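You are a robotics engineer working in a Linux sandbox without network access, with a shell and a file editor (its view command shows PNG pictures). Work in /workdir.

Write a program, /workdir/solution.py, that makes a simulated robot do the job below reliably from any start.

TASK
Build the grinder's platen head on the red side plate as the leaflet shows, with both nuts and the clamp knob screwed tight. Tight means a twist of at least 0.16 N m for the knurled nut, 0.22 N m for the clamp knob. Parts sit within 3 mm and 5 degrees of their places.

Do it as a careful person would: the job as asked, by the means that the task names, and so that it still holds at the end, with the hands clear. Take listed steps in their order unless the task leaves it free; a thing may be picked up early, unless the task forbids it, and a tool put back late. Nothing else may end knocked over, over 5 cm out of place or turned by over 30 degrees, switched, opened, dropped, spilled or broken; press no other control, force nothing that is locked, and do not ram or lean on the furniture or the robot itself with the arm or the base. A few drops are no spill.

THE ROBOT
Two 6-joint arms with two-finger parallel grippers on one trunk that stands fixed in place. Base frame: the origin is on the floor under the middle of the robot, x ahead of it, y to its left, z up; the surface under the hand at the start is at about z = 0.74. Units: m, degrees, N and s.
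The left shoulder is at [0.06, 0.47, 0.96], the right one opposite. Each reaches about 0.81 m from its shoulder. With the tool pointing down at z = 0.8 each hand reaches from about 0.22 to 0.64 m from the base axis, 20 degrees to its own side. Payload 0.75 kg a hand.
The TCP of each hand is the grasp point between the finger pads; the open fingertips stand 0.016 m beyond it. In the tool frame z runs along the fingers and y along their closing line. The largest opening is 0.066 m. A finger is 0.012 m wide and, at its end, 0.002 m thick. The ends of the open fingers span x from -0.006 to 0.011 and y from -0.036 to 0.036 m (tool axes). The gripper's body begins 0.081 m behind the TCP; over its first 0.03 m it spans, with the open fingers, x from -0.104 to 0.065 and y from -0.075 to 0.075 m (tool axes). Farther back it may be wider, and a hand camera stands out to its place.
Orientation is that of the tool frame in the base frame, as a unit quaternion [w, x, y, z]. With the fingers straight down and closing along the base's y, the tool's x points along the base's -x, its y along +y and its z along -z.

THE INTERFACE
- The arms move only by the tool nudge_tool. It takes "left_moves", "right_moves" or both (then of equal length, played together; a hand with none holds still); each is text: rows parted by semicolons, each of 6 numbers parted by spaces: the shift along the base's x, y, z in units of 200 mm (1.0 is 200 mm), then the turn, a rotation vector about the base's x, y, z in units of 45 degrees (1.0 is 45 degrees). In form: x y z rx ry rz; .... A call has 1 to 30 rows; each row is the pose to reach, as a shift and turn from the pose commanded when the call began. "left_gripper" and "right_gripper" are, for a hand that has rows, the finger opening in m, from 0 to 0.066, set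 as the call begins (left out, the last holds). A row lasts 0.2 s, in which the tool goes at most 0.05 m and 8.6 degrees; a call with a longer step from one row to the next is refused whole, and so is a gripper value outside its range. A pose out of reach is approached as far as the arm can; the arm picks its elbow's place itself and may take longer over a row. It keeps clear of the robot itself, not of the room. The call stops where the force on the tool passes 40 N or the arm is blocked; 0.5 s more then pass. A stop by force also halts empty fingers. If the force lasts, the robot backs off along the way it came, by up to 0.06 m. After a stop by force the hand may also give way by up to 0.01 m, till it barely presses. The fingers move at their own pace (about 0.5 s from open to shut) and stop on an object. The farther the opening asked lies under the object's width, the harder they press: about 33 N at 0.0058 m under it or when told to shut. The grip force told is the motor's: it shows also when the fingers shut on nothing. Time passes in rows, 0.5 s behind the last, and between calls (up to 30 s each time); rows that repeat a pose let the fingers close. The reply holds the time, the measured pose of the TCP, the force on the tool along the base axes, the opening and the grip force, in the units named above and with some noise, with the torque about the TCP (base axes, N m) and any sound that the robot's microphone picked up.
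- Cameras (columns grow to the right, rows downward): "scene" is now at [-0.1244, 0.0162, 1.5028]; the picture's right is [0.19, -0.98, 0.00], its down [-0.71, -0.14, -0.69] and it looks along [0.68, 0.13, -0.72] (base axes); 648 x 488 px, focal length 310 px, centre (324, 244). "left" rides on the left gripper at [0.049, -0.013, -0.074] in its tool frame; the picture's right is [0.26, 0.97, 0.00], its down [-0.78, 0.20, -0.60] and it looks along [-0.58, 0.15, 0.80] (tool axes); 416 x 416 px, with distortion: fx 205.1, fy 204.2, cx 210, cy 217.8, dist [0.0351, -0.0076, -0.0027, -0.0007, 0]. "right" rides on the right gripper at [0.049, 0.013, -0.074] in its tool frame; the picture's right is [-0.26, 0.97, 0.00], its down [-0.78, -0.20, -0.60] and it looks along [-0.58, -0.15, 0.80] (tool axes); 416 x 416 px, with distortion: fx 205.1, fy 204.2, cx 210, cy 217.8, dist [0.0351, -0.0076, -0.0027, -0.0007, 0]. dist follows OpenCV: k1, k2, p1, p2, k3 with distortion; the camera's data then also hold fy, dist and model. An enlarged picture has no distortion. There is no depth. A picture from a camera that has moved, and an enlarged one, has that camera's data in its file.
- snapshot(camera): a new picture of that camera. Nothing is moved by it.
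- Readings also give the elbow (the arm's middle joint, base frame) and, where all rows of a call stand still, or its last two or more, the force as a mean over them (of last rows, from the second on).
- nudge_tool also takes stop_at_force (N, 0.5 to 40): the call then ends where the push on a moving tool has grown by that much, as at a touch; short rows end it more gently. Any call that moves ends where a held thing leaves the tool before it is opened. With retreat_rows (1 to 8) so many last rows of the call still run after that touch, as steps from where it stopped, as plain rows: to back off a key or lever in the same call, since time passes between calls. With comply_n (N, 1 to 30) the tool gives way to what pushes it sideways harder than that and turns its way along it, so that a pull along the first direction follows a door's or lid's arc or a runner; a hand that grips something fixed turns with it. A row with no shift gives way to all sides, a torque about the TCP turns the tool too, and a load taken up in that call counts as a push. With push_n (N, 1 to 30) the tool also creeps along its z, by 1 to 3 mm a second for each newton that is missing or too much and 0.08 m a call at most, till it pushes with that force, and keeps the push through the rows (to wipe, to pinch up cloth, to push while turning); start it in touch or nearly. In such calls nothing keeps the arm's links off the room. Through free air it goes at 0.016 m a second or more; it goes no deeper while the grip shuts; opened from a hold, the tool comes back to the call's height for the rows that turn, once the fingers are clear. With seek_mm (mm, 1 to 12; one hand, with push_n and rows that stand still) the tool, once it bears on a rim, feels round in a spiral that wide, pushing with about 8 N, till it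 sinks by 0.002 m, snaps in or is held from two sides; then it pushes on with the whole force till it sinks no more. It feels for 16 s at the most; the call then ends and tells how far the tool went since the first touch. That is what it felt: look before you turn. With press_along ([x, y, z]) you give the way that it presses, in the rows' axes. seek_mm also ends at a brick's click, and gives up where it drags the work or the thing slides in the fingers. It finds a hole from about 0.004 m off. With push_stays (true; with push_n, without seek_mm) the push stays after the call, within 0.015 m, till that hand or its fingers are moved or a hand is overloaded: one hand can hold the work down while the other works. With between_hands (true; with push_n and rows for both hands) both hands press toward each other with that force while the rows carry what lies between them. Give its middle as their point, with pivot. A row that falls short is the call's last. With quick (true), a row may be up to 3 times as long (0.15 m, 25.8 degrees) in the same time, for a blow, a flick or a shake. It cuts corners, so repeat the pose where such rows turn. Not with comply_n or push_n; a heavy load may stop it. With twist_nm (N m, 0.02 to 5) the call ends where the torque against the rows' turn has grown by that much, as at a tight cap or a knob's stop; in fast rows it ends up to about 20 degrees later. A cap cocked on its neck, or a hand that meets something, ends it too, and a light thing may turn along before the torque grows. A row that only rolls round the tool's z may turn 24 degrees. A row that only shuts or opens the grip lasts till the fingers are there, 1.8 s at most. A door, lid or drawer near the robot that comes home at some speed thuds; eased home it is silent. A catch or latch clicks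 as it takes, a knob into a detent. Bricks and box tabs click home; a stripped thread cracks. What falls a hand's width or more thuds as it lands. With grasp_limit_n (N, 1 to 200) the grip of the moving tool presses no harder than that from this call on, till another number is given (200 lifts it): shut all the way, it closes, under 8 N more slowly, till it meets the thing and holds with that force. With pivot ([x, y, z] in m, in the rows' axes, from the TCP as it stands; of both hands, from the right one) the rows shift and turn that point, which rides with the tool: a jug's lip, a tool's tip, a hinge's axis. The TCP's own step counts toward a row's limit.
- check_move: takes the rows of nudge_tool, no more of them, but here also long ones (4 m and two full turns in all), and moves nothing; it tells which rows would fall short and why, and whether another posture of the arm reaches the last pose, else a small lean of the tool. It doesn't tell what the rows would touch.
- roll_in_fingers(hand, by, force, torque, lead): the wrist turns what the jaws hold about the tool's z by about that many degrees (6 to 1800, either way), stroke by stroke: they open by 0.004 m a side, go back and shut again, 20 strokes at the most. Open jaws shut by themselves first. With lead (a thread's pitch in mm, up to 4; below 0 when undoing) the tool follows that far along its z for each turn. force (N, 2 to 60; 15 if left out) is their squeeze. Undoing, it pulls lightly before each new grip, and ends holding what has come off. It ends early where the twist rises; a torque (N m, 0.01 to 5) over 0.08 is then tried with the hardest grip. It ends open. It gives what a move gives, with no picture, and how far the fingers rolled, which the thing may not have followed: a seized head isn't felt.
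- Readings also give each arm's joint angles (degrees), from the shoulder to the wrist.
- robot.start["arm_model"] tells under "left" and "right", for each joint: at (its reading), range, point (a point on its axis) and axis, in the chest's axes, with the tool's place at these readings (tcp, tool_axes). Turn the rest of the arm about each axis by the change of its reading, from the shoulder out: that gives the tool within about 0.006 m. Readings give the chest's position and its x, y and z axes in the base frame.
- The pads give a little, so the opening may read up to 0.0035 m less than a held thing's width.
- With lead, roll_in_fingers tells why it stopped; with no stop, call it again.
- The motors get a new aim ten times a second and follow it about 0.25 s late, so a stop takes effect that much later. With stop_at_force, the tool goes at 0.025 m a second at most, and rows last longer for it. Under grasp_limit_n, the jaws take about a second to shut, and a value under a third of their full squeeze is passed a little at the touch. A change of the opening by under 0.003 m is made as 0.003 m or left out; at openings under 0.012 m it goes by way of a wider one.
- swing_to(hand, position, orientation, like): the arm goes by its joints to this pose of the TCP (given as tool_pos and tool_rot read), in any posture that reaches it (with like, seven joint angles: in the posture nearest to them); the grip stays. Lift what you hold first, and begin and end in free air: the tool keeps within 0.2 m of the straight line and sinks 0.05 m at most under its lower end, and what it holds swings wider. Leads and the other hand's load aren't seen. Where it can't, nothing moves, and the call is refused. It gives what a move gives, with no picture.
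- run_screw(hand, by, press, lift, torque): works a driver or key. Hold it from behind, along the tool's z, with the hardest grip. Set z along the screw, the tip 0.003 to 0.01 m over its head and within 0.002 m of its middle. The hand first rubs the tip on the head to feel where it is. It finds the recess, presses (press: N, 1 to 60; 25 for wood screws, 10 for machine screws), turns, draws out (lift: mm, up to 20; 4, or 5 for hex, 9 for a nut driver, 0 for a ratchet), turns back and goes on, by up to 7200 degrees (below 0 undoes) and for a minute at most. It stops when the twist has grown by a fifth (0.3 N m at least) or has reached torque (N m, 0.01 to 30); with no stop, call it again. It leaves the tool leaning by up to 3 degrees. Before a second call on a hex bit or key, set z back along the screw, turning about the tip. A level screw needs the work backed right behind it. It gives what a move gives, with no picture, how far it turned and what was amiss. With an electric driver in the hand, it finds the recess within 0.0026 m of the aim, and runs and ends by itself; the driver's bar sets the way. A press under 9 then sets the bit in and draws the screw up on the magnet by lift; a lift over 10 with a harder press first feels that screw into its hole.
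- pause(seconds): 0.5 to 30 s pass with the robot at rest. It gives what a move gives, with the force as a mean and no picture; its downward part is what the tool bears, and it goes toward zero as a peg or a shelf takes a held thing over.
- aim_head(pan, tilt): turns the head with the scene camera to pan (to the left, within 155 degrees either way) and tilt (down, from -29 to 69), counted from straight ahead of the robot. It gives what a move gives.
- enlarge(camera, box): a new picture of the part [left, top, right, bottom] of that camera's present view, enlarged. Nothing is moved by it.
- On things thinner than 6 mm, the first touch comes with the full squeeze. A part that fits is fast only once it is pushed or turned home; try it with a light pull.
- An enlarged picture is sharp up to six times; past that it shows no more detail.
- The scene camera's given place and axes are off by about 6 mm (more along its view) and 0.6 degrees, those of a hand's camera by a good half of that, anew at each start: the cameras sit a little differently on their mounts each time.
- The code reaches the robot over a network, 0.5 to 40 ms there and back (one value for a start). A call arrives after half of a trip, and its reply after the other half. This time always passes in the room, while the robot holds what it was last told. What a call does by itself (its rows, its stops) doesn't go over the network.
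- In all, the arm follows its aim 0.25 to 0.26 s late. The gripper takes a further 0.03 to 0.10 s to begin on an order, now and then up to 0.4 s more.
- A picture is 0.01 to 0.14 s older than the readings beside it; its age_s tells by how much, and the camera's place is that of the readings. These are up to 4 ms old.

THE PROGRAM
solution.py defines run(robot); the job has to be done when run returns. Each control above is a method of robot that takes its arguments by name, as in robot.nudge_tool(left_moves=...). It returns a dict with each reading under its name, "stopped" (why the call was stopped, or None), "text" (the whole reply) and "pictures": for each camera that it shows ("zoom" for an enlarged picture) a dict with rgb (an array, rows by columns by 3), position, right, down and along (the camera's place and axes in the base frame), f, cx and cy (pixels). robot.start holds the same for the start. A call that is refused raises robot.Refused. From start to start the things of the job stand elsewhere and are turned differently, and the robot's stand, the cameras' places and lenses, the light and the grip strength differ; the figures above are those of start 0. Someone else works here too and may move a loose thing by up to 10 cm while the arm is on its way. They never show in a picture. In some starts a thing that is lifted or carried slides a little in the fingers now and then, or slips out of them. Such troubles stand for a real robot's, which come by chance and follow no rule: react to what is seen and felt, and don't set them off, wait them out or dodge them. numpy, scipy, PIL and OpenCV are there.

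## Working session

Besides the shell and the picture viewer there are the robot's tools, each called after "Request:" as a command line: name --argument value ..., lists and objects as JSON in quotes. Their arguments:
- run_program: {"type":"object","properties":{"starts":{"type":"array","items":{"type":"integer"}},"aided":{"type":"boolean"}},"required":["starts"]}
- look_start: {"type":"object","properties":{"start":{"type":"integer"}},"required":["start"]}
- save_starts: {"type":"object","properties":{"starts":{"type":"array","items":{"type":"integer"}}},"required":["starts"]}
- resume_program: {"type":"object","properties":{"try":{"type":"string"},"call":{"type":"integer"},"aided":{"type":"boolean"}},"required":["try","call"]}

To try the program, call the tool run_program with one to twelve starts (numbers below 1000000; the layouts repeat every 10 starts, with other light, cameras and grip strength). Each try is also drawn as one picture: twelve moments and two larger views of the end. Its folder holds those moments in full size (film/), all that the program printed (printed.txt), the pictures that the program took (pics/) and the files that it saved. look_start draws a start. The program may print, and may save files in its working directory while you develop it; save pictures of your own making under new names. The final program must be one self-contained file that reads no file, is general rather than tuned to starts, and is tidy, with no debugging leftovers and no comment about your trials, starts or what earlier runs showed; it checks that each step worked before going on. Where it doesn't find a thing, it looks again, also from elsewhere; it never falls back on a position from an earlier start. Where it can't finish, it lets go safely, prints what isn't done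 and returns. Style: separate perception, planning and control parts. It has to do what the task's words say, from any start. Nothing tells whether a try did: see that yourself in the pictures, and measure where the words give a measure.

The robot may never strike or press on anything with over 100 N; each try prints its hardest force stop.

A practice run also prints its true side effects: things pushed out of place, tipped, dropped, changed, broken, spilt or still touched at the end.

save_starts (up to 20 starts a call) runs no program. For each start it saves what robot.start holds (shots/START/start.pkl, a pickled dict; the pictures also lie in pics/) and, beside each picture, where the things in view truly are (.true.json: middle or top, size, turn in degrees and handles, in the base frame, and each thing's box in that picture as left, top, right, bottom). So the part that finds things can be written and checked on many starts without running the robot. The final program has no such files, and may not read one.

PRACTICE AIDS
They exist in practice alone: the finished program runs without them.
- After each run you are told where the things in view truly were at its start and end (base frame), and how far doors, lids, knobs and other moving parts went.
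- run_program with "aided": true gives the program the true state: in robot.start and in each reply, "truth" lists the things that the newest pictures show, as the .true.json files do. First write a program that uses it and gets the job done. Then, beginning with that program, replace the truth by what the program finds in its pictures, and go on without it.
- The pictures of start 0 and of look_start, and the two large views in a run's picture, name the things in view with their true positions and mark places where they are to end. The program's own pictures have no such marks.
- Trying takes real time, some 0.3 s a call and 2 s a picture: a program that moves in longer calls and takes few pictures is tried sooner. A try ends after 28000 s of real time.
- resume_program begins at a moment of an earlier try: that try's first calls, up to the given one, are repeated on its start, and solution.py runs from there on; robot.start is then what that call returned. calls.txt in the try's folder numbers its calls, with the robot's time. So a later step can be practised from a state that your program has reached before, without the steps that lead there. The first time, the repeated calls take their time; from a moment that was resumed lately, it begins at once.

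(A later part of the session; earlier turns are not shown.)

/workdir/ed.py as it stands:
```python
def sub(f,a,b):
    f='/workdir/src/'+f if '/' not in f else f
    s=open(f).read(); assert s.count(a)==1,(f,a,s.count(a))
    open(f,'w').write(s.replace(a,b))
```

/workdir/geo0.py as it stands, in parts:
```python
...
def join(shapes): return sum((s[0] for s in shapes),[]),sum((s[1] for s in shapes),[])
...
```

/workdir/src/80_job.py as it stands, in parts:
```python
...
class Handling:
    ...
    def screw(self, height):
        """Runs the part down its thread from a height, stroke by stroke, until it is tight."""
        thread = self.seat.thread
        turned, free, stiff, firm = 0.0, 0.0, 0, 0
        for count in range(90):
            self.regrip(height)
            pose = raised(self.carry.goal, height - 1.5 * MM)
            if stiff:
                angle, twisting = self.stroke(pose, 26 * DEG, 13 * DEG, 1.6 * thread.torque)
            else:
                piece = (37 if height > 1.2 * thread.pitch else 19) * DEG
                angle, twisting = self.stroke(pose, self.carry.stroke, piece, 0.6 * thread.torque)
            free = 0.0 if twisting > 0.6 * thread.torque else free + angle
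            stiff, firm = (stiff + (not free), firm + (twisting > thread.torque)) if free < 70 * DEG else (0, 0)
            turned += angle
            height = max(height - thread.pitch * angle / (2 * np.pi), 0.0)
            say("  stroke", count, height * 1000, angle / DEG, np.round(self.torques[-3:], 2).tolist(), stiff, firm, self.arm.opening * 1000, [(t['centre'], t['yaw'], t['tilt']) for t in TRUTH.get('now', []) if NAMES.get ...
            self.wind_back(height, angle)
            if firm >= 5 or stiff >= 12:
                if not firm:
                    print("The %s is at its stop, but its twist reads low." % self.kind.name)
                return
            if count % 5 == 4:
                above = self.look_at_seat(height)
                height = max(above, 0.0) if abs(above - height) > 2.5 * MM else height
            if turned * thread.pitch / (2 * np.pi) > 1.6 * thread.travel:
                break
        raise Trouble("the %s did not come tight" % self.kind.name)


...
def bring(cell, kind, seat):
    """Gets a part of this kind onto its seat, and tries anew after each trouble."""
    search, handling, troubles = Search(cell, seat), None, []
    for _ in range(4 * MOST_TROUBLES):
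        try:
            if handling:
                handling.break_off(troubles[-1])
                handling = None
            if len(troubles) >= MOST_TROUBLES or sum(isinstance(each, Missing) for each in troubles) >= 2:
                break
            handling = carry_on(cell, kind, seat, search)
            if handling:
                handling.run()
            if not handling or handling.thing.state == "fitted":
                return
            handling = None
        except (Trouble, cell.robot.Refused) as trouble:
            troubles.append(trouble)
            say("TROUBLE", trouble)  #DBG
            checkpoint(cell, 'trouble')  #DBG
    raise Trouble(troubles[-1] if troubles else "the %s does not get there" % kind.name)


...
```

```bash
cd /workdir; cat > /tmp/e2.py <<'E'
import sys; sys.path.insert(0,'/workdir')
from ed import sub
sub('src/80_job.py',"""        turned, free, stiff, firm = 0.0, 0.0, 0, 0
""","""        turned, free = 0.0, 0.0     # the angle in all, and since the last resistance
        stiff, firm = 0, 0          # the strokes that met resistance, and those that were tight enough
        peak = 0.0
""")
sub('src/80_job.py',"""            turned += angle
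""","""            turned, peak = turned + angle, max(peak, twisting) if stiff else 0.0
""")
sub('src/80_job.py',"""                if not firm:
                    print("The %s is at its stop, but its twist reads low." % self.kind.name)
                return
""","""                print("The %s is at its stop, with a twist of %.2f N m%s."
                      % (self.kind.name, peak, "" if firm else ", which reads too low"))
                return
""")
sub('src/80_job.py',"""            troubles.append(trouble)
""","""            troubles.append(trouble)
            print("Trouble: %s." % trouble)
""")
E
python3 /tmp/e2.py; python3 build.py final; python3 lint.py | cut -c1-200; wc solution.py; grep -n "DBG\|pickle\|say(\|show(\|note(" solution.py; python3 -c "import solution"; cat build.py; rm -rf src_037; cp -r src src_037
```

```text
unused globals ['run']
unused methods [] unused attrs []
foreign attrs ['BORDER_REPLICATE', 'CC_STAT_AREA', 'GaussianBlur', 'INTER_LINEAR', 'Refused', 'SCATTER', 'SPREAD', 'T', '_replace', 'abs', 'add', 'aim_head', 'all', 'angle', 'any', 'append', 'approach
long lines []
  2186  13098 104869 solution.py
import glob,sys,re
def build(extra=None,final=False,out='solution.py'):
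    txt='\n\n'.join(open(f).read().rstrip('\n')+'\n' for f in sorted(glob.glob('/workdir/src/[0-9]*.py')) if not(final and 'dbg' in f))
    if final: txt=''.join(l for l in txt.splitlines(True) if '#DBG' not in l)
    if extra: txt+='\n\n'+open(extra).read()
    open('/workdir/'+out,'w').write(txt); compile(txt,out,'exec')
if __name__=='__main__':
    a=sys.argv[1:]
    if a==['final']: build(final=True)
    else: build(a[0] if a else None); build(out='sol.py')
```

Request:
run_program --starts '[700,701,702,703,704,705,706,707,708,709,710,711]' --aided false

```text
start 700: the program ran to its end; ended at 2254 s after 1254 calls; force stops 0; side effects: none; picture: runs/037_start700/film.png
truly, at the start (base frame, m): short spacer middle [0.409, 0.233, 0.763], turned -96.0 degrees; sealed bearing middle [0.422, 0.357, 0.762], turned -96.0 degrees; distance sleeve middle [0.452, -0.095, 0.775], turned -93.0 degrees; rubber tyred wheel middle [0.382, -0.292, 0.764], turned -77.0 degrees; sealed bearing middle [0.484, 0.35, 0.762], turned -96.0 degrees; thrust washer middle [0.546, 0.344, 0.759], turned -96.0 degrees; short spacer middle [0.471, 0.227, 0.763], turned -96.0 degrees; sealed bearing middle [0.416, 0.295, 0.762], turned -96.0 degrees; distance sleeve middle [0.449, -0.157, 0.775], turned -93.0 degrees; blue idler wheel middle [0.639, -0.301, 0.764], turned -71.0 degrees; sealed bearing middle [0.478, 0.289, 0.762], turned -96.0 degrees; thrust washer middle [0.539, 0.282, 0.759], turned -96.0 degrees; flat platen middle [0.652, -0.174, 0.772], turned -96.0 degrees; knurled nut middle [0.391, -0.092, 0.764], turned -93.0 degrees; knurled nut middle [0.387, -0.154, 0.764], turned -93.0 degrees; clamp knob middle [0.533, 0.221, 0.795],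 turned -96.0 degrees
truly, at the end (base frame, m): short spacer middle [0.49, -0.09, 0.802], turned 164.0 degrees; sealed bearing middle [0.49, 0.09, 0.813], turned -119.0 degrees; distance sleeve middle [0.49, -0.09, 0.836], turned -54.0 degrees; rubber tyred wheel middle [0.49, 0.091, 0.836], turned 0.0 degrees; short spacer middle [0.49, 0.09, 0.802], turned -109.0 degrees; sealed bearing middle [0.49, -0.09, 0.813], turned -177.0 degrees; distance sleeve middle [0.49, 0.09, 0.836], turned 24.0 degrees; blue idler wheel middle [0.49, -0.089, 0.836], turned -92.0 degrees; sealed bearing middle [0.49, -0.09, 0.859], turned 179.0 degrees; thrust washer middle [0.49, -0.09, 0.867], turned -135.0 degrees; flat platen middle [0.493, 0.001, 0.828], turned -91.0 degrees; knurled nut middle [0.49, 0.09, 0.877], turned -28.0 degrees; knurled nut middle [0.49, -0.09, 0.877], turned -45.0 degrees; clamp knob middle [0.504, 0.0, 0.842], turned -129.0 degrees; bearing board middle [0.477, 0.289, 0.755], turned -96.0 degrees
The nut is at its stop, with a twist of 0.38 N m.
The nut is at its stop, with a twist of 0.27 N m.
The clamp knob is at its stop, with a twist of 0.69 N m.
The platen head is built.

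start 701: the program ran to its end; ended at 1776 s after 918 calls; force stops 0; side effects: none; picture: runs/037_start701/film.png
truly, at the start (base frame, m): short spacer middle [0.37, 0.104, 0.763], turned -67.0 degrees; sealed bearing middle [0.32, 0.218, 0.762], turned -67.0 degrees; distance sleeve middle [0.518, -0.158, 0.775], turned -110.0 degrees; rubber tyred wheel middle [0.498, -0.313, 0.764], turned -117.0 degrees; sealed bearing middle [0.377, 0.243, 0.762], turned -67.0 degrees; thrust washer middle [0.434, 0.267, 0.759], turned -67.0 degrees; short spacer middle [0.427, 0.129, 0.763], turned -67.0 degrees; sealed bearing middle [0.345, 0.161, 0.762], turned -67.0 degrees; distance sleeve middle [0.497, -0.216, 0.775], turned -110.0 degrees; blue idler wheel middle [0.606, -0.333, 0.764], turned -127.0 degrees; sealed bearing middle [0.402, 0.186, 0.762], turned -67.0 degrees; thrust washer middle [0.459, 0.21, 0.759], turned -67.0 degrees; flat platen middle [0.657, -0.168, 0.772], turned -86.0 degrees; knurled nut middle [0.46, -0.136, 0.764], turned -110.0 degrees; knurled nut middle [0.439, -0.195, 0.764], turned -110.0 degrees; clamp knob middle [0.484, 0.154, 0.795], turned -67.0 degrees
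truly, at the end (base frame, m): short spacer middle [0.49, -0.09, 0.802], turned -90.0 degrees; sealed bearing middle [0.49, -0.09, 0.859], turned -151.0 degrees; distance sleeve middle [0.49, -0.09, 0.836], turned -107.0 degrees; rubber tyred wheel middle [0.49, 0.089, 0.836], turned -4.0 degrees; sealed bearing middle [0.49, 0.09, 0.859], turned -63.0 degrees; thrust washer middle [0.49, 0.09, 0.867], turned -84.0 degrees; short spacer middle [0.49, 0.09, 0.802], turned -120.0 degrees; sealed bearing middle [0.49, -0.09, 0.813], turned -60.0 degrees; blue idler wheel middle [0.491, -0.09, 0.836], turned -151.0 degrees; sealed bearing middle [0.49, 0.09, 0.813], turned -59.0 degrees; thrust washer middle [0.49, -0.09, 0.867], turned -66.0 degrees; flat platen middle [0.657, -0.168, 0.772], turned -86.0 degrees; knurled nut middle [0.46, -0.137, 0.764], turned -110.0 degrees; knurled nut middle [0.316, -0.035, 0.747], turned -103.0 degrees; clamp knob middle [0.483, 0.154, 0.795], turned -66.0 degrees
Trouble: the left hand was stopped: stopped in row 6 (left hand): the held thing left the tool; the commanded pose is now the measured one.
Trouble: the bearing is not held properly.
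Trouble: the fingers did not get round the bearing.
Trouble: the nut is not held properly.
Trouble: the nut is not where it was.
Trouble: the nut is not where it was.
Trouble: no hand gets at the nut.
Trouble: the nut is not held properly.
Trouble: the nut is not held properly.
Trouble: no hand gets at the nut.
Stopped: no hand gets at the nut.
Not done: the nut on the left axle.
Not done: the nut on the right axle.
Not done: the platen on its pins.
Not done: the clamp knob on the stud.

start 702: the program ran to its end; ended at 2202 s after 1219 calls; force stops 0; side effects: none; picture: runs/037_start702/film.png
truly, at the start (base frame, m): short spacer middle [0.483, 0.184, 0.763], turned -98.0 degrees; sealed bearing middle [0.499, 0.306, 0.762], turned -98.0 degrees; distance sleeve middle [0.438, -0.114, 0.775], turned -58.0 degrees; rubber tyred wheel middle [0.499, -0.318, 0.764], turned -96.0 degrees; sealed bearing middle [0.561, 0.298, 0.762], turned -98.0 degrees; thrust washer middle [0.622, 0.29, 0.759], turned -98.0 degrees; short spacer middle [0.544, 0.175, 0.763], turned -98.0 degrees; sealed bearing middle [0.491, 0.245, 0.762], turned -98.0 degrees; distance sleeve middle [0.471, -0.167, 0.775], turned -58.0 degrees; blue idler wheel middle [0.611, -0.374, 0.764], turned -60.0 degrees; sealed bearing middle [0.553, 0.237, 0.762], turned -98.0 degrees; thrust washer middle [0.614, 0.228, 0.759], turned -98.0 degrees; flat platen middle [0.616, -0.199, 0.772], turned -87.0 degrees; knurled nut middle [0.385, -0.147, 0.764], turned -58.0 degrees; knurled nut middle [0.418, -0.2, 0.764], turned -58.0 degrees; clamp knob middle [0.606, 0.167, 0.795], turned -98.0 degrees
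truly, at the end (base frame, m): short spacer middle [0.49, 0.09, 0.802], turned -108.0 degrees; sealed bearing middle [0.49, 0.09, 0.813], turned -118.0 degrees; rubber tyred wheel middle [0.49, 0.09, 0.836], turned -6.0 degrees; sealed bearing middle [0.49, -0.09, 0.859], turned -146.0 degrees; thrust washer middle [0.49, -0.09, 0.867], turned 125.0 degrees; short spacer middle [0.49, -0.09, 0.802], turned 76.0 degrees; sealed bearing middle [0.49, -0.09, 0.813], turned -176.0 degrees; blue idler wheel middle [0.49, -0.09, 0.836], turned -77.0 degrees; sealed bearing middle [0.49, 0.09, 0.859], turned -88.0 degrees; thrust washer middle [0.49, 0.09, 0.867], turned -79.0 degrees; flat platen middle [0.494, 0.001, 0.828], turned -90.0 degrees; knurled nut middle [0.49, 0.09, 0.877], turned 22.0 degrees; knurled nut middle [0.49, -0.09, 0.877], turned -6.0 degrees; clamp knob middle [0.504, 0.0, 0.842], turned -105.0 degrees
The nut is at its stop, with a twist of 0.35 N m.
The nut is at its stop, with a twist of 0.38 N m.
The clamp knob is at its stop, with a twist of 0.48 N m.
The platen head is built.

start 703: the program ran to its end; ended at 2100 s after 1163 calls; force stops 0; side effects: none; picture: runs/037_start703/film.png
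truly, at the start (base frame, m): short spacer middle [0.437, 0.353, 0.763], turned -126.0 degrees; sealed bearing middle [0.51, 0.454, 0.762], turned -126.0 degrees; distance sleeve middle [0.532, -0.072, 0.775], turned -118.0 degrees; rubber tyred wheel middle [0.414, -0.253, 0.764], turned -57.0 degrees; sealed bearing middle [0.56, 0.417, 0.762], turned -126.0 degrees; thrust washer middle [0.61, 0.381, 0.759], turned -126.0 degrees; short spacer middle [0.487, 0.317, 0.763], turned -126.0 degrees; sealed bearing middle [0.474, 0.404, 0.762], turned -126.0 degrees; distance sleeve middle [0.504, -0.127, 0.775], turned -118.0 degrees; blue idler wheel middle [0.658, -0.241, 0.764], turned -77.0 degrees; sealed bearing middle [0.524, 0.367, 0.762], turned -126.0 degrees; thrust washer middle [0.574, 0.331, 0.759], turned -126.0 degrees; flat platen middle [0.628, -0.129, 0.772], turned -97.0 degrees; knurled nut middle [0.478, -0.044, 0.764], turned -118.0 degrees; knurled nut middle [0.449, -0.098, 0.764], turned -118.0 degrees; clamp knob middle [0.538, 0.281, 0.795], turned -126.0 degrees
truly, at the end (base frame, m): short spacer middle [0.49, 0.01, 0.802], turned 176.0 degrees; sealed bearing middle [0.49, 0.19, 0.859], turned -160.0 degrees; rubber tyred wheel middle [0.49, 0.19, 0.836], turned 68.0 degrees; thrust washer middle [0.49, 0.01, 0.867], turned -164.0 degrees; short spacer middle [0.49, 0.19, 0.802], turned -140.0 degrees; sealed bearing middle [0.49, 0.19, 0.813], turned -150.0 degrees; distance sleeve middle [0.49, 0.19, 0.836], turned 58.0 degrees; blue idler wheel middle [0.49, 0.01, 0.836], turned -27.0 degrees; sealed bearing middle [0.49, 0.01, 0.859], turned -174.0 degrees; thrust washer middle [0.49, 0.19, 0.867], turned 142.0 degrees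; flat platen middle [0.493, 0.099, 0.828], turned -89.0 degrees; knurled nut middle [0.49, 0.01, 0.877], turned -82.0 degrees; knurled nut middle [0.49, 0.19, 0.877], turned -51.0 degrees; clamp knob middle [0.504, 0.1, 0.842], turned -133.0 degrees; bearing board middle [0.524, 0.367, 0.755], turned -126.0 degrees
Trouble: the black wheel is not where it was.
The nut is at its stop, with a twist of 0.34 N m.
The nut is at its stop, with a twist of 0.27 N m.
The clamp knob is at its stop, with a twist of 0.77 N m.
The platen head is built.

start 704: the program ran to its end; ended at 2161 s after 1198 calls; force stops 0; side effects: none; picture: runs/037_start704/film.png
truly, at the start (base frame, m): short spacer middle [0.374, 0.353, 0.763], turned -119.0 degrees; sealed bearing middle [0.434, 0.462, 0.762], turned -119.0 degrees; distance sleeve middle [0.476, -0.078, 0.775], turned -107.0 degrees; rubber tyred wheel middle [0.613, -0.274, 0.764], turned -116.0 degrees; sealed bearing middle [0.488, 0.432, 0.762], turned -119.0 degrees; thrust washer middle [0.542, 0.402, 0.759], turned -119.0 degrees; short spacer middle [0.428, 0.323, 0.763], turned -119.0 degrees; sealed bearing middle [0.404, 0.408, 0.762], turned -119.0 degrees; distance sleeve middle [0.458, -0.137, 0.775], turned -107.0 degrees; blue idler wheel middle [0.575, -0.178, 0.764], turned -100.0 degrees; sealed bearing middle [0.458, 0.378, 0.762], turned -119.0 degrees; thrust washer middle [0.512, 0.348, 0.759], turned -119.0 degrees; flat platen middle [0.679, -0.15, 0.772], turned -111.0 degrees; knurled nut middle [0.417, -0.059, 0.764], turned -107.0 degrees; knurled nut middle [0.399, -0.118, 0.764], turned -107.0 degrees; clamp knob middle [0.482, 0.293, 0.795], turned -119.0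 degrees
truly, at the end (base frame, m): short spacer middle [0.49, 0.01, 0.802], turned -176.0 degrees; sealed bearing middle [0.49, 0.19, 0.859], turned -149.0 degrees; distance sleeve middle [0.49, 0.19, 0.836], turned -138.0 degrees; rubber tyred wheel middle [0.49, 0.189, 0.836], turned -87.0 degrees; short spacer middle [0.49, 0.19, 0.802], turned -134.0 degrees; sealed bearing middle [0.49, 0.19, 0.813], turned -140.0 degrees; distance sleeve middle [0.49, 0.01, 0.836], turned -87.0 degrees; blue idler wheel middle [0.49, 0.009, 0.836], turned -62.0 degrees; sealed bearing middle [0.49, 0.01, 0.859], turned -179.0 degrees; thrust washer middle [0.49, 0.19, 0.867], turned 169.0 degrees; flat platen middle [0.493, 0.099, 0.828], turned -90.0 degrees; knurled nut middle [0.49, 0.19, 0.877], turned -38.0 degrees; knurled nut middle [0.49, 0.01, 0.877], turned -52.0 degrees; clamp knob middle [0.504, 0.1, 0.842], turned -117.0 degrees; bearing board middle [0.457, 0.379, 0.755], turned -119.0 degrees
The nut is at its stop, with a twist of 0.27 N m.
The nut is at its stop, with a twist of 0.26 N m.
Trouble: the platen is not where it was.
Trouble: the right hand was stopped: stopped in row 30 (right hand): the held thing left the tool; the commanded pose is now the measured one.
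The clamp knob is at its stop, with a twist of 0.55 N m.
The platen head is built.

start 705: the program ran to its end; ended at 2311 s after 1260 calls; force stops 0; side effects: none; picture: runs/037_start705/film.png
truly, at the start (base frame, m): short spacer middle [0.473, 0.218, 0.763], turned -73.0 degrees; sealed bearing middle [0.437, 0.336, 0.762], turned -73.0 degrees; distance sleeve middle [0.576, -0.195, 0.775], turned -120.0 degrees; rubber tyred wheel middle [0.342, -0.33, 0.764], turned -124.0 degrees; sealed bearing middle [0.496, 0.354, 0.762], turned -73.0 degrees; thrust washer middle [0.556, 0.373, 0.759], turned -73.0 degrees; short spacer middle [0.533, 0.236, 0.763], turned -73.0 degrees; sealed bearing middle [0.455, 0.277, 0.762], turned -73.0 degrees; distance sleeve middle [0.545, -0.248, 0.775], turned -120.0 degrees; blue idler wheel middle [0.562, -0.344, 0.764], turned -59.0 degrees; sealed bearing middle [0.514, 0.295, 0.762], turned -73.0 degrees; thrust washer middle [0.574, 0.313, 0.759], turned -73.0 degrees; flat platen middle [0.706, -0.24, 0.772], turned -79.0 degrees; knurled nut middle [0.522, -0.164, 0.764], turned -120.0 degrees; knurled nut middle [0.491, -0.217, 0.764], turned -120.0 degrees; clamp knob middle [0.592, 0.254, 0.795], turned -73.0 degrees
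truly, at the end (base frame, m): short spacer middle [0.49, 0.09, 0.802], turned -84.0 degrees; sealed bearing middle [0.49, -0.09, 0.813], turned -156.0 degrees; rubber tyred wheel middle [0.491, 0.09, 0.836], turned -44.0 degrees; thrust washer middle [0.49, 0.09, 0.867], turned -115.0 degrees; short spacer middle [0.49, -0.09, 0.802], turned 71.0 degrees; sealed bearing middle [0.49, 0.09, 0.859], turned -84.0 degrees; blue idler wheel middle [0.49, -0.09, 0.836], turned -61.0 degrees; sealed bearing middle [0.49, 0.09, 0.813], turned -95.0 degrees; thrust washer middle [0.49, -0.09, 0.867], turned -90.0 degrees; flat platen middle [0.493, 0.0, 0.828], turned -90.0 degrees; knurled nut middle [0.49, -0.09, 0.877], turned -86.0 degrees; knurled nut middle [0.49, 0.09, 0.877], turned 25.0 degrees; clamp knob middle [0.504, 0.0, 0.842], turned -93.0 degrees; bearing board middle [0.512, 0.296, 0.755], turned -73.0 degrees
The nut is at its stop, with a twist of 0.32 N m.
The nut is at its stop, with a twist of 0.29 N m.
The clamp knob is at its stop, with a twist of 0.65 N m.
The platen head is built.

start 706: the program ran to its end; ended at 2104 s after 1223 calls; force stops 0; side effects: none; picture: runs/037_start706/film.png
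truly, at the start (base frame, m): short spacer middle [0.459, 0.346, 0.763], turned -118.0 degrees; sealed bearing middle [0.516, 0.456, 0.762], turned -118.0 degrees; distance sleeve middle [0.47, -0.067, 0.775], turned -105.0 degrees; rubber tyred wheel middle [0.518, -0.302, 0.764], turned -92.0 degrees; sealed bearing middle [0.571, 0.427, 0.762], turned -118.0 degrees; thrust washer middle [0.626, 0.398, 0.759], turned -118.0 degrees; short spacer middle [0.514, 0.317, 0.763], turned -118.0 degrees; sealed bearing middle [0.488, 0.401, 0.762], turned -118.0 degrees; distance sleeve middle [0.454, -0.127, 0.775], turned -105.0 degrees; blue idler wheel middle [0.626, -0.263, 0.764], turned -109.0 degrees; sealed bearing middle [0.543, 0.372, 0.762], turned -118.0 degrees; thrust washer middle [0.598, 0.343, 0.759], turned -118.0 degrees; flat platen middle [0.613, -0.08, 0.772], turned -87.0 degrees; knurled nut middle [0.41, -0.051, 0.764], turned -105.0 degrees; knurled nut middle [0.394, -0.111, 0.764], turned -105.0 degrees; clamp knob middle [0.569, 0.288, 0.795], turned -118.0 degrees
truly, at the end (base frame, m): sealed bearing middle [0.49, 0.19, 0.859], turned -149.0 degrees; rubber tyred wheel middle [0.49, 0.19, 0.836], turned -38.0 degrees; sealed bearing middle [0.49, 0.01, 0.859], turned -163.0 degrees; thrust washer middle [0.49, 0.19, 0.867], turned -71.0 degrees; short spacer middle [0.49, 0.01, 0.802], turned -146.0 degrees; distance sleeve middle [0.49, 0.01, 0.836], turned -126.0 degrees; blue idler wheel middle [0.49, 0.01, 0.836], turned -64.0 degrees; sealed bearing middle [0.49, 0.01, 0.813], turned -152.0 degrees; thrust washer middle [0.49, 0.01, 0.867], turned -124.0 degrees; flat platen middle [0.493, 0.099, 0.828], turned -89.0 degrees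; knurled nut middle [0.49, 0.19, 0.877], turned -37.0 degrees; knurled nut middle [0.49, 0.01, 0.877], turned -51.0 degrees; clamp knob middle [0.504, 0.1, 0.842], turned -83.0 degrees; bearing board middle [0.542, 0.372, 0.755], turned -118.0 degrees
Trouble: the blue wheel is not where it was.
The nut is at its stop, with a twist of 0.32 N m.
The nut is at its stop, with a twist of 0.28 N m.
The clamp knob is at its stop, with a twist of 0.70 N m.
The platen head is built.

start 707: the program ran to its end; ended at 1213 s after 625 calls; force stops 0; side effects: none; picture: runs/037_start707/film.png
truly, at the start (base frame, m): short spacer middle [0.399, 0.28, 0.763], turned -74.0 degrees; sealed bearing middle [0.365, 0.399, 0.762], turned -74.0 degrees; distance sleeve middle [0.494, -0.029, 0.775], turned -71.0 degrees; rubber tyred wheel middle [0.476, -0.215, 0.764], turned -102.0 degrees; sealed bearing middle [0.424, 0.417, 0.762], turned -74.0 degrees; short spacer middle [0.459, 0.298, 0.763], turned -74.0 degrees; sealed bearing middle [0.382, 0.34, 0.762], turned -74.0 degrees; distance sleeve middle [0.515, -0.088, 0.775], turned -71.0 degrees; blue idler wheel middle [0.567, -0.211, 0.764], turned -101.0 degrees; sealed bearing middle [0.442, 0.357, 0.762], turned -74.0 degrees; thrust washer middle [0.501, 0.375, 0.759], turned -74.0 degrees; flat platen middle [0.637, -0.076, 0.772], turned -103.0 degrees; knurled nut middle [0.436, -0.05, 0.764], turned -71.0 degrees; knurled nut middle [0.456, -0.108, 0.764], turned -71.0 degrees; clamp knob middle [0.518, 0.315, 0.795], turned -74.0 degrees; bearing board middle [0.442, 0.357, 0.755], turned -74.0 degrees
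truly, at the end (base frame, m): short spacer middle [0.49, 0.19, 0.802], turned -87.0 degrees; sealed bearing middle [0.369, 0.405, 0.762], turned -73.0 degrees; distance sleeve middle [0.49, 0.01, 0.836], turned -112.0 degrees; rubber tyred wheel middle [0.49, 0.19, 0.836], turned -110.0 degrees; sealed bearing middle [0.49, 0.19, 0.813], turned -97.0 degrees; short spacer middle [0.49, 0.01, 0.802], turned -122.0 degrees; sealed bearing middle [0.49, 0.19, 0.859], turned -85.0 degrees; distance sleeve middle [0.49, 0.19, 0.836], turned 106.0 degrees; blue idler wheel middle [0.49, 0.01, 0.836], turned -81.0 degrees; sealed bearing middle [0.49, 0.01, 0.813], turned -72.0 degrees; thrust washer middle [0.501, 0.375, 0.759], turned -74.0 degrees; flat platen middle [0.637, -0.076, 0.772], turned -103.0 degrees; knurled nut middle [0.436, -0.05, 0.764], turned -71.0 degrees; knurled nut middle [0.456, -0.109, 0.764], turned -71.0 degrees; clamp knob middle [0.518, 0.315, 0.795], turned -74.0 degrees; bearing board middle [0.441, 0.357, 0.755], turned -74.0 degrees
Trouble: the left hand was stopped: stopped in row 7 (left hand): the held thing left the tool; the commanded pose is now the measured one.
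Trouble: the right hand was stopped: stopped in row 7 (right hand): the held thing left the tool; the commanded pose is now the measured one.
Trouble: the bearing is not held properly.
Trouble: the bearing is not found.
Trouble: the bearing is not found.
Stopped: the bearing is not found.
Not done: the bearing on the right axle.
Not done: the washer on the left axle.
Not done: the washer on the right axle.
Not done: the nut on the left axle.
Not done: the nut on the right axle.
Not done: the platen on its pins.
Not done: the clamp knob on the stud.

start 708: the program ran to its end; ended at 1983 s after 1139 calls; force stops 0; side effects: none; picture: runs/037_start708/film.png
truly, at the start (base frame, m): short spacer middle [0.466, 0.255, 0.763], turned -81.0 degrees; sealed bearing middle [0.447, 0.377, 0.762], turned -81.0 degrees; distance sleeve middle [0.469, -0.053, 0.775], turned -79.0 degrees; rubber tyred wheel middle [0.491, -0.253, 0.764], turned -79.0 degrees; sealed bearing middle [0.508, 0.387, 0.762], turned -81.0 degrees; thrust washer middle [0.569, 0.397, 0.759], turned -81.0 degrees; short spacer middle [0.528, 0.265, 0.763], turned -81.0 degrees; sealed bearing middle [0.457, 0.316, 0.762], turned -81.0 degrees; distance sleeve middle [0.481, -0.113, 0.775], turned -79.0 degrees; blue idler wheel middle [0.638, -0.213, 0.764], turned -89.0 degrees; sealed bearing middle [0.518, 0.326, 0.762], turned -81.0 degrees; thrust washer middle [0.579, 0.336, 0.759], turned -81.0 degrees; flat platen middle [0.628, -0.078, 0.772], turned -99.0 degrees; knurled nut middle [0.408, -0.064, 0.764], turned -79.0 degrees; knurled nut middle [0.42, -0.125, 0.764], turned -79.0 degrees; clamp knob middle [0.589, 0.274, 0.795], turned -81.0 degrees
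truly, at the end (base frame, m): short spacer middle [0.49, 0.01, 0.802], turned -125.0 degrees; sealed bearing middle [0.49, 0.01, 0.859], turned -98.0 degrees; distance sleeve middle [0.49, 0.19, 0.836], turned -91.0 degrees; rubber tyred wheel middle [0.491, 0.19, 0.836], turned -11.0 degrees; sealed bearing middle [0.49, 0.19, 0.813], turned -103.0 degrees; thrust washer middle [0.49, 0.19, 0.867], turned -52.0 degrees; short spacer middle [0.49, 0.19, 0.802], turned -123.0 degrees; sealed bearing middle [0.49, 0.19, 0.859], turned -93.0 degrees; blue idler wheel middle [0.491, 0.01, 0.836], turned -39.0 degrees; sealed bearing middle [0.49, 0.01, 0.813], turned -87.0 degrees; thrust washer middle [0.49, 0.01, 0.867], turned -90.0 degrees; flat platen middle [0.494, 0.099, 0.828], turned -90.0 degrees; knurled nut middle [0.49, 0.19, 0.877], turned -4.0 degrees; knurled nut middle [0.49, 0.01, 0.877], turned -25.0 degrees; clamp knob middle [0.504, 0.1, 0.842], turned -104.0 degrees; bearing board middle [0.517, 0.326, 0.755], turned -81.0 degrees
The nut is at its stop, with a twist of 0.28 N m.
The nut is at its stop, with a twist of 0.39 N m.
The clamp knob is at its stop, with a twist of 0.70 N m.
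The platen head is built.

start 709: the program ran to its end; ended at 2069 s after 1181 calls; force stops 0; side effects: none; picture: runs/037_start709/film.png
truly, at the start (base frame, m): short spacer middle [0.483, 0.274, 0.763], turned -88.0 degrees; sealed bearing middle [0.478, 0.398, 0.762], turned -88.0 degrees; distance sleeve middle [0.49, -0.103, 0.775], turned -120.0 degrees; rubber tyred wheel middle [0.489, -0.298, 0.764], turned -96.0 degrees; sealed bearing middle [0.54, 0.4, 0.762], turned -88.0 degrees; thrust washer middle [0.602, 0.403, 0.759], turned -88.0 degrees; short spacer middle [0.545, 0.276, 0.763], turned -88.0 degrees; sealed bearing middle [0.481, 0.336, 0.762], turned -88.0 degrees; distance sleeve middle [0.459, -0.156, 0.775], turned -120.0 degrees; blue idler wheel middle [0.656, -0.266, 0.764], turned -92.0 degrees; sealed bearing middle [0.543, 0.338, 0.762], turned -88.0 degrees; thrust washer middle [0.605, 0.341, 0.759], turned -88.0 degrees; flat platen middle [0.643, -0.094, 0.772], turned -113.0 degrees; knurled nut middle [0.437, -0.071, 0.764], turned -120.0 degrees; knurled nut middle [0.405, -0.125, 0.764], turned -120.0 degrees; clamp knob middle [0.607, 0.279, 0.795], turned -88.0 degrees
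truly, at the end (base frame, m): short spacer middle [0.49, 0.19, 0.802], turned -90.0 degrees; rubber tyred wheel middle [0.49, 0.19, 0.836], turned -19.0 degrees; sealed bearing middle [0.49, 0.01, 0.813], turned -125.0 degrees; thrust washer middle [0.49, 0.01, 0.867], turned -134.0 degrees; short spacer middle [0.49, 0.01, 0.802], turned -116.0 degrees; sealed bearing middle [0.49, 0.19, 0.859], turned -105.0 degrees; blue idler wheel middle [0.49, 0.01, 0.836], turned -47.0 degrees; sealed bearing middle [0.49, 0.01, 0.859], turned -117.0 degrees; thrust washer middle [0.49, 0.19, 0.867], turned -61.0 degrees; flat platen middle [0.494, 0.099, 0.828], turned -90.0 degrees; knurled nut middle [0.49, 0.19, 0.877], turned -64.0 degrees; knurled nut middle [0.49, 0.01, 0.877], turned -66.0 degrees; clamp knob middle [0.504, 0.1, 0.842], turned -47.0 degrees; bearing board middle [0.541, 0.339, 0.755], turned -88.0 degrees
The nut is at its stop, with a twist of 0.31 N m.
The nut is at its stop, with a twist of 0.34 N m.
Trouble: the clamp knob is not held properly.
The clamp knob is at its stop, with a twist of 0.56 N m.
The platen head is built.

start 710: the program ran to its end; ended at 2404 s after 1299 calls; force stops 0; side effects: none; picture: runs/037_start710/film.png
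truly, at the start (base frame, m): short spacer middle [0.409, 0.233, 0.763], turned -96.0 degrees; sealed bearing middle [0.422, 0.357, 0.762], turned -96.0 degrees; distance sleeve middle [0.452, -0.095, 0.775], turned -93.0 degrees; rubber tyred wheel middle [0.382, -0.292, 0.764], turned -77.0 degrees; sealed bearing middle [0.484, 0.35, 0.762], turned -96.0 degrees; thrust washer middle [0.546, 0.344, 0.759], turned -96.0 degrees; short spacer middle [0.471, 0.227, 0.763], turned -96.0 degrees; sealed bearing middle [0.416, 0.295, 0.762], turned -96.0 degrees; distance sleeve middle [0.449, -0.157, 0.775], turned -93.0 degrees; blue idler wheel middle [0.639, -0.301, 0.764], turned -71.0 degrees; sealed bearing middle [0.478, 0.289, 0.762], turned -96.0 degrees; thrust washer middle [0.539, 0.282, 0.759], turned -96.0 degrees; flat platen middle [0.652, -0.174, 0.772], turned -96.0 degrees; knurled nut middle [0.391, -0.092, 0.764], turned -93.0 degrees; knurled nut middle [0.387, -0.154, 0.764], turned -93.0 degrees; clamp knob middle [0.533, 0.221, 0.795], turned -96.0 degrees
truly, at the end (base frame, m): short spacer middle [0.49, -0.09, 0.802], turned 165.0 degrees; sealed bearing middle [0.49, 0.09, 0.813], turned -119.0 degrees; rubber tyred wheel middle [0.49, 0.091, 0.836], turned 1.0 degrees; short spacer middle [0.49, 0.09, 0.802], turned -110.0 degrees; blue idler wheel middle [0.49, -0.089, 0.836], turned -95.0 degrees; sealed bearing middle [0.49, -0.09, 0.859], turned 85.0 degrees; thrust washer middle [0.49, -0.09, 0.867], turned 152.0 degrees; flat platen middle [0.493, 0.001, 0.828], turned -90.0 degrees; knurled nut middle [0.49, 0.09, 0.877], turned -26.0 degrees; knurled nut middle [0.49, -0.09, 0.877], turned -42.0 degrees; clamp knob middle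 [0.504, 0.0, 0.842], turned -129.0 degrees; bearing board middle [0.477, 0.289, 0.755], turned -96.0 degrees
Trouble: the right hand was stopped: stopped in row 7 (right hand): the held thing left the tool; the commanded pose is now the measured one.
Trouble: the right hand was stopped: stopped in row 7 (right hand): the held thing left the tool; the commanded pose is now the measured one.
The nut is at its stop, with a twist of 0.40 N m.
The nut is at its stop, with a twist of 0.26 N m.
The clamp knob is at its stop, with a twist of 0.73 N m.
The platen head is built.

start 711: the program ran to its end; ended at 2176 s after 1215 calls; force stops 0; side effects: none; picture: runs/037_start711/film.png
truly, at the start (base frame, m): short spacer middle [0.37, 0.104, 0.763], turned -67.0 degrees; sealed bearing middle [0.32, 0.218, 0.762], turned -67.0 degrees; distance sleeve middle [0.518, -0.158, 0.775], turned -110.0 degrees; rubber tyred wheel middle [0.498, -0.313, 0.764], turned -117.0 degrees; sealed bearing middle [0.377, 0.243, 0.762], turned -67.0 degrees; thrust washer middle [0.434, 0.267, 0.759], turned -67.0 degrees; short spacer middle [0.427, 0.129, 0.763], turned -67.0 degrees; sealed bearing middle [0.345, 0.161, 0.762], turned -67.0 degrees; distance sleeve middle [0.497, -0.216, 0.775], turned -110.0 degrees; blue idler wheel middle [0.606, -0.333, 0.764], turned -127.0 degrees; sealed bearing middle [0.402, 0.186, 0.762], turned -67.0 degrees; thrust washer middle [0.459, 0.21, 0.759], turned -67.0 degrees; flat platen middle [0.657, -0.168, 0.772], turned -86.0 degrees; knurled nut middle [0.46, -0.136, 0.764], turned -110.0 degrees; knurled nut middle [0.439, -0.195, 0.764], turned -110.0 degrees; clamp knob middle [0.484, 0.154, 0.795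], turned -67.0 degrees
truly, at the end (base frame, m): short spacer middle [0.49, 0.09, 0.802], turned -57.0 degrees; sealed bearing middle [0.49, -0.09, 0.859], turned -135.0 degrees; rubber tyred wheel middle [0.49, 0.09, 0.836], turned -47.0 degrees; sealed bearing middle [0.49, 0.09, 0.859], turned -64.0 degrees; thrust washer middle [0.49, 0.09, 0.867], turned -78.0 degrees; short spacer middle [0.49, -0.09, 0.802], turned -107.0 degrees; sealed bearing middle [0.49, -0.09, 0.813], turned -107.0 degrees; blue idler wheel middle [0.49, -0.09, 0.836], turned -147.0 degrees; sealed bearing middle [0.49, 0.09, 0.813], turned -65.0 degrees; thrust washer middle [0.49, -0.09, 0.867], turned -147.0 degrees; flat platen middle [0.493, 0.0, 0.828], turned -90.0 degrees; knurled nut middle [0.49, -0.09, 0.877], turned -57.0 degrees; knurled nut middle [0.49, 0.09, 0.877], turned 20.0 degrees; clamp knob middle [0.504, 0.0, 0.842], turned -90.0 degrees
Trouble: the washer is not where it was.
The nut is at its stop, with a twist of 0.38 N m.
The nut is at its stop, with a twist of 0.31 N m.
The clamp knob is at its stop, with a twist of 0.69 N m.
The platen head is built.
```

```bash
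cd /workdir; ls runs/037_start707 runs/037_start707/pics | head -20; ls runs/037_start707/pics | wc -l; sed -n '1,3p' runs/037_start707/calls.txt | cut -c1-200; grep -n "stopped\|left the" runs/037_start707/calls.txt | cut -c1-200 | head; tail -5 runs/037_start707/calls.txt | cut -c1-200
```

```text
runs/037_start707:
calls.txt
film
film.png
pics
printed.txt
solution.py

runs/037_start707/pics:
000_left.json
000_left.png
000_right.json
000_right.png
000_scene.json
000_scene.png
005_zoom.json
005_zoom.png
006_zoom.json
006_zoom.png
007_zoom.json
454
1 1.9 s swing_to
2 4.3 s swing_to
3 5.4 s aim_head
621 1200.6 s enlarge
622 1206.6 s nudge_tool
623 1206.6 s enlarge
624 1206.8 s enlarge
625 1213.0 s nudge_tool
```

View /workdir/runs/037_start707/film.png

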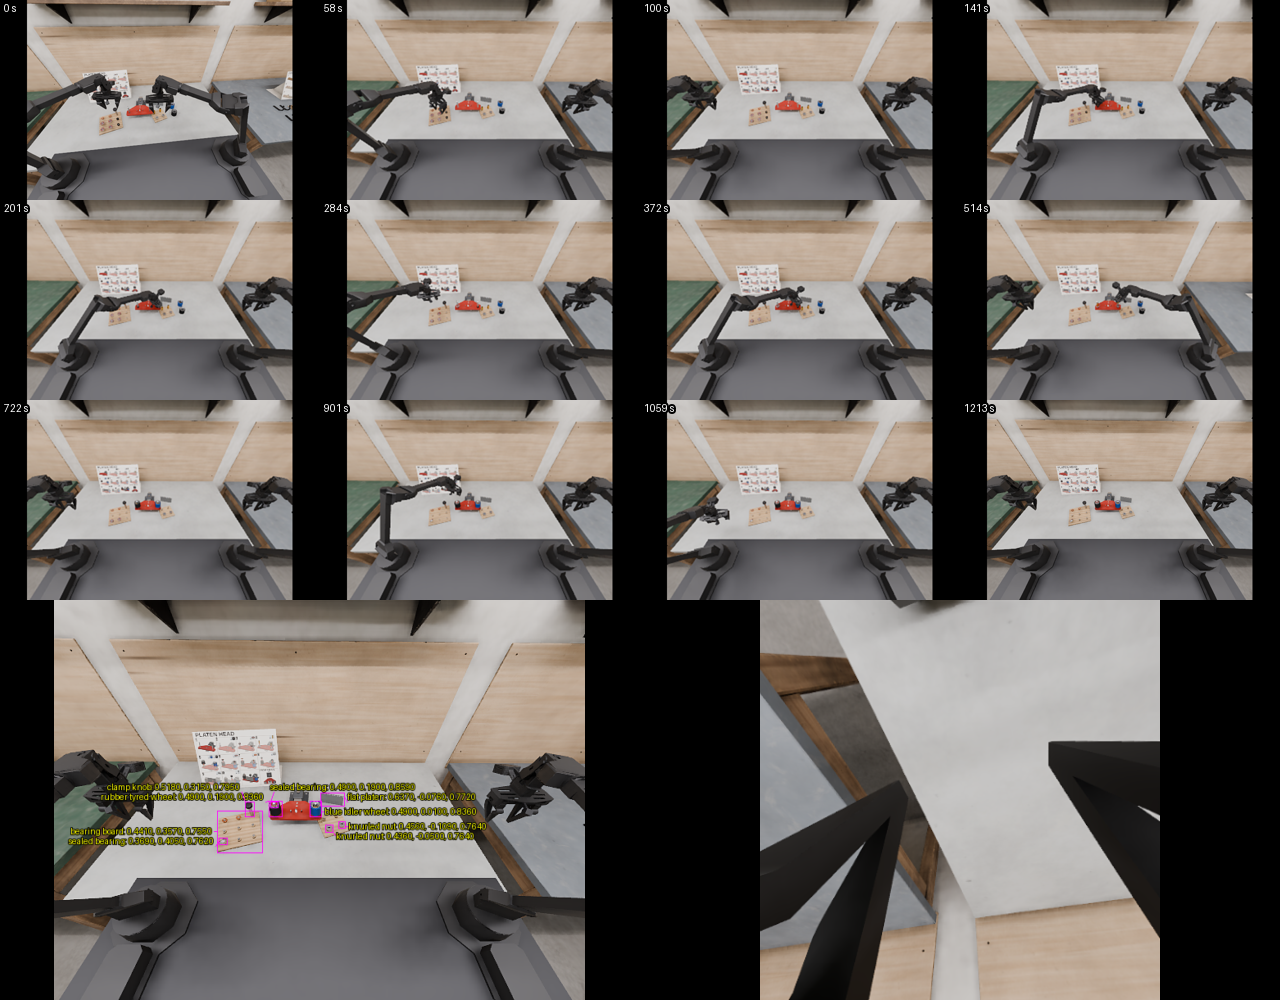

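```bash
cd /workdir; cat mont.py; awk '{printf "%s:%s ", $1, substr($4,1,3)}' runs/037_start707/calls.txt | fold -w 4000 | tail -c 2600; ls runs/037_start707/pics/*.png | tail -125 | xargs -n1 basename | tr '\n' ' ' | sed 's/_zoom.png//g'
```

```text
import sys,cv2,numpy as np
def mont(files,cols,scale=1.0,out='/tmp/a.png',label=True):
    ims=[]
    for f in files:
        im=cv2.imread(f) if isinstance(f,str) else f.copy()
        if scale!=1: im=cv2.resize(im,None,fx=scale,fy=scale,interpolation=cv2.INTER_AREA if scale<1 else cv2.INTER_CUBIC)
        if label and isinstance(f,str): cv2.putText(im,f.replace('runs/','').replace('pics/','')[-28:],(2,12),0,0.4,(0,255,255),1)
        ims.append(im)
    h=max(i.shape[0] for i in ims); w=max(i.shape[1] for i in ims)
    R=(len(ims)+cols-1)//cols
    W=np.zeros((R*h,cols*w,3),np.uint8)
    for k,im in enumerate(ims):
        W[(k//cols)*h:(k//cols)*h+im.shape[0],(k%cols)*w:(k%cols)*w+im.shape[1]]=im
    cv2.imwrite(out,W)
if __name__=='__main__':
    mont(sys.argv[4:],int(sys.argv[2]),float(sys.argv[3]),sys.argv[1])
01:nud 302:nud 303:nud 304:nud 305:nud 306:nud 307:nud 308:enl 309:nud 310:enl 311:nud 312:enl 313:nud 314:nud 315:nud 316:nud 317:nud 318:nud 319:nud 320:nud 321:swi 322:nud 323:enl 324:enl 325:enl 326:enl 327:enl 328:enl 329:enl 330:enl 331:enl 332:enl 333:nud 334:enl 335:nud 336:enl 337:nud 338:enl 339:nud 340:enl 341:nud 342:nud 343:nud 344:nud 345:enl 346:nud 347:enl 348:nud 349:nud 350:nud 351:nud 352:nud 353:nud 354:enl 355:nud 356:enl 357:nud 358:nud 359:nud 360:nud 361:enl 362:nud 363:enl 364:enl 365:enl 366:nud 367:nud 368:nud 369:nud 370:nud 371:nud 372:nud 373:nud 374:nud 375:nud 376:nud 377:nud 378:enl 379:nud 380:nud 381:nud 382:enl 383:nud 384:nud 385:enl 386:nud 387:enl 388:nud 389:nud 390:nud 391:nud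 392:nud 393:enl 394:nud 395:enl 396:enl 397:enl 398:nud 399:nud 400:nud 401:nud 402:nud 403:nud 404:nud 405:nud 406:nud 407:nud 408:nud 409:nud 410:nud 411:nud 412:nud 413:nud 414:nud 415:enl 416:nud 417:nud 418:nud 419:enl 420:nud 421:nud 422:enl 423:nud 424:enl 425:nud 426:nud 427:nud 428:nud 429:enl 430:nud 431:enl 432:enl 433:enl 434:nud 435:nud 436:nud 437:nud 438:nud 439:nud 440:nud 441:nud 442:enl 443:nud 444:nud 445:nud 446:nud 447:nud 448:enl 449:nud 450:enl 451:nud 452:enl 453:nud 454:nud 455:nud 456:enl 457:nud 458:nud 459:nud 460:nud 461:nud 462:swi 463:nud 464:enl 465:enl 466:enl 467:enl 468:enl 469:enl 470:enl 471:enl 472:enl 473:enl 474:nud 475:enl 476:nud 477:nud 478:enl 479:nud 480:nud 481:enl 482:nud 483:enl 484:nud 485:enl 486:nud 487:enl 488:nud 489:enl 490:nud 491:enl 492:nud 493:enl 494:nud 495:nud 496:enl 497:nud 498:nud 499:enl 500:nud 501:enl 502:nud 503:enl 504:nud 505:enl 506:nud 507:enl 508:nud 509:enl 510:nud 511:enl 512:nud 513:enl 514:
nud 515:enl 516:nud 517:nud 518:enl 519:nud 520:nud 521:enl 522:nud 523:nud 524:enl 525:nud 526:enl 527:nud 528:enl 529:nud 530:enl 531:nud 532:enl 533:nud 534:enl 535:nud 536:enl 537:nud 538:enl 539:nud 540:enl 541:nud 542:enl 543:nud 544:enl 545:nud 546:enl 547:nud 548:enl 549:enl 550:nud 551:enl 552:enl 553:enl 554:enl 555:enl 556:enl 557:enl 558:enl 559:enl 560:enl 561:nud 562:enl 563:nud 564:enl 565:nud 566:enl 567:nud 568:enl 569:nud 570:enl 571:nud 572:enl 573:nud 574:enl 575:nud 576:enl 577:nud 578:enl 579:nud 580:enl 581:nud 582:enl 583:nud 584:enl 585:nud 586:enl 587:nud 588:enl 589:nud 590:enl 591:nud 592:nud 593:enl 594:nud 595:nud 596:enl 597:nud 598:nud 599:enl 600:nud 601:enl 602:nud 603:enl 604:nud 605:enl 606:nud 607:enl 608:nud 609:enl 610:nud 611:enl 612:nud 613:enl 614:nud 615:enl 616:nud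 617:enl 618:nud 619:enl 620:nud 621:enl 622:nud 623:enl 624:enl 625:nud 368 369 370 371 372 373 375 378 380 382 387 389 397 399 404 406 407 408 422 426 429 431 437 440 441 442 460 464 468 470 475 477 478 479 488 494 497 499 503 511 512 513 514 515 516 517 518 519 520 523 526 529 531 533 535 537 540 542 545 548 550 552 555 557 559 561 563 565 568 572 575 577 579 581 583 585 587 589 591 594 596 598 600 601 603 604 605 606 607 608 609 610 611 612 614 616 618 621 623 625 627 629 631 633 635 637 639 642 644 647 650 653 655 657 659 662 664 666 668 670 672 674 676 678 679 
```

```bash
cd /workdir/runs/037_start707/pics; python3 ../../../mont.py /tmp/a.png 5 0.55 $(for n in 488 494 497 499 503 523 526 529 531 533 535 537 540 542 545; do echo ${n}_zoom.png; done)
```

```text
(no output)
```

View /tmp/a.png

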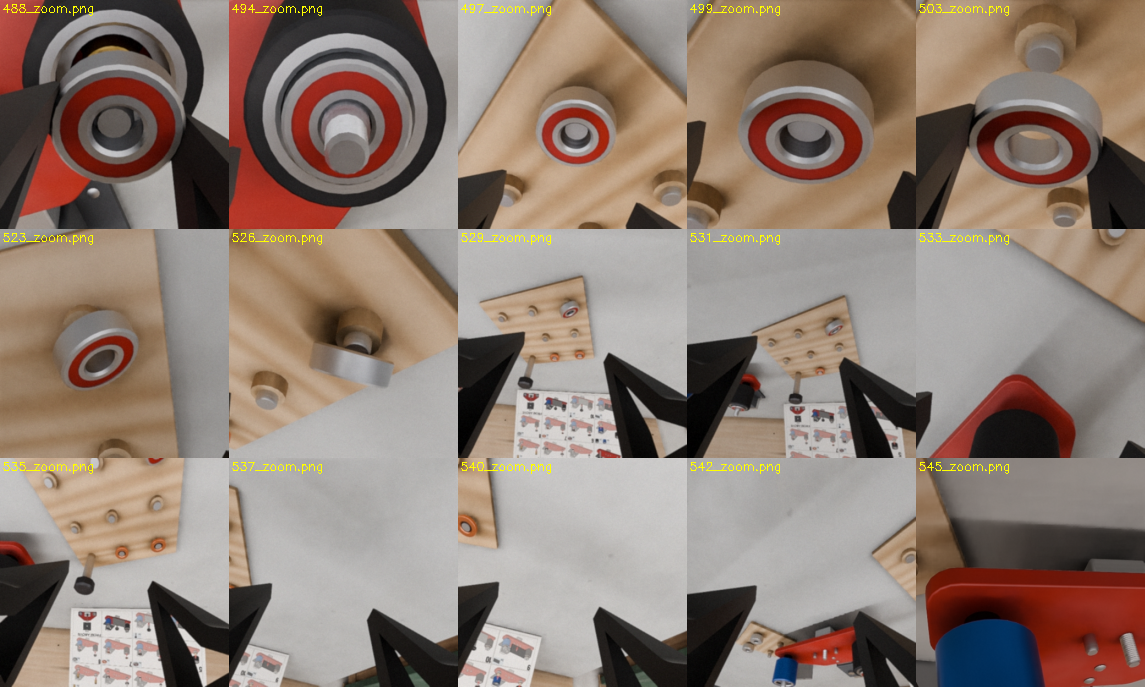

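```bash
cd /workdir/runs/037_start701; python3 - <<'E'
import glob,json,os
fs=sorted(glob.glob('pics/*_zoom.json'),key=lambda f:int(os.path.basename(f).split('_')[0]))
calls=[l.split() for l in open('calls.txt')]
enl=[c for c in calls if c[3]=='enlarge']
print(len(fs),len(enl))
print(' '.join('%s=%s'%(c[0],os.path.basename(f).split('_')[0]) for c,f in list(zip(enl,fs))[-125:]))
print([c[0] for c in calls if c[3]=='swing_to'])
E
cat pics/$(ls pics | grep zoom.json | tail -1)
```

```text
288 288
585=635 588=638 595=645 597=647 598=648 599=649 610=660 611=661 613=663 614=664 615=665 627=678 633=684 636=687 639=690 644=695 646=697 647=698 648=699 657=709 658=710 660=712 661=713 662=714 677=729 678=730 680=732 681=733 682=734 699=751 704=756 706=759 710=763 719=772 722=775 723=776 724=777 745=798 750=803 754=808 757=811 762=816 764=818 773=827 776=830 782=836 790=845 791=846 792=847 793=848 794=849 795=850 796=851 797=852 798=853 799=854 801=856 803=858 806=861 809=864 810=865 811=866 812=867 813=868 814=869 815=870 816=871 817=872 818=873 820=876 822=878 825=881 828=884 831=887 832=888 833=889 834=890 835=891 836=892 837=893 838=894 839=895 840=896 842=898 844=900 846=903 847=904 848=905 849=906 850=907 851=908 852=909 853=910 854=911 855=912 857=914 859=916 861=918 864=921 873=930 874=931 875=932 876=933 877=934 878=935 879=936 880=937 881=938 882=939 884=942 886=944 888=946 891=949 903=961 904=962 905=963 906=964 907=965 908=966 909=967 910=968 911=969 912=970 914=972 917=976
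['1', '2', '63', '155', '196', '286', '788']
{"position": [0.5502, 0.076, 0.8462], "right": [-0.1305, 0.9744, -0.1828], "down": [0.0166, 0.1865, 0.9823], "along": [0.9913, 0.1252, -0.0405], "f": 1021.2, "cx": 176.9, "cy": 632.9, "age_s": 0.109}
```

```bash
cd /workdir/runs/037_start701/pics; python3 ../../../mont.py /tmp/a.png 6 0.5 $(for n in 818 827 830 836 856 858 861 864 876 878 881 884 887 898 900 903 914 916 918 921 942 944 946 949 972 976; do echo ${n}_zoom.png; done); sed -n '760,800p' ../calls.txt | awk '{printf "%s:%s:%s ", $1, $2, substr($4,1,3)}'
```

```text
760:1322.5:nud 761:1324.5:nud 762:1324.5:enl 763:1329.9:nud 764:1330.0:enl 765:1331.6:nud 766:1332.9:nud 767:1334.4:nud 768:1336.2:nud 769:1345.4:nud 770:1346.3:nud 771:1352.9:nud 772:1353.8:nud 773:1353.9:enl 774:1355.9:nud 775:1357.2:nud 776:1357.2:enl 777:1358.6:nud 778:1360.2:nud 779:1361.5:nud 780:1363.0:nud 781:1365.0:nud 782:1365.0:enl 783:1366.9:nud 784:1368.2:nud 785:1369.6:nud 786:1371.5:nud 787:1374.3:nud 788:1375.1:swi 789:1381.3:nud 790:1381.3:enl 791:1381.3:enl 792:1381.4:enl 793:1381.4:enl 794:1381.5:enl 795:1381.5:enl 796:1381.5:enl 797:1381.6:enl 798:1381.6:enl 799:1381.7:enl 800:1411.7:nud 
```

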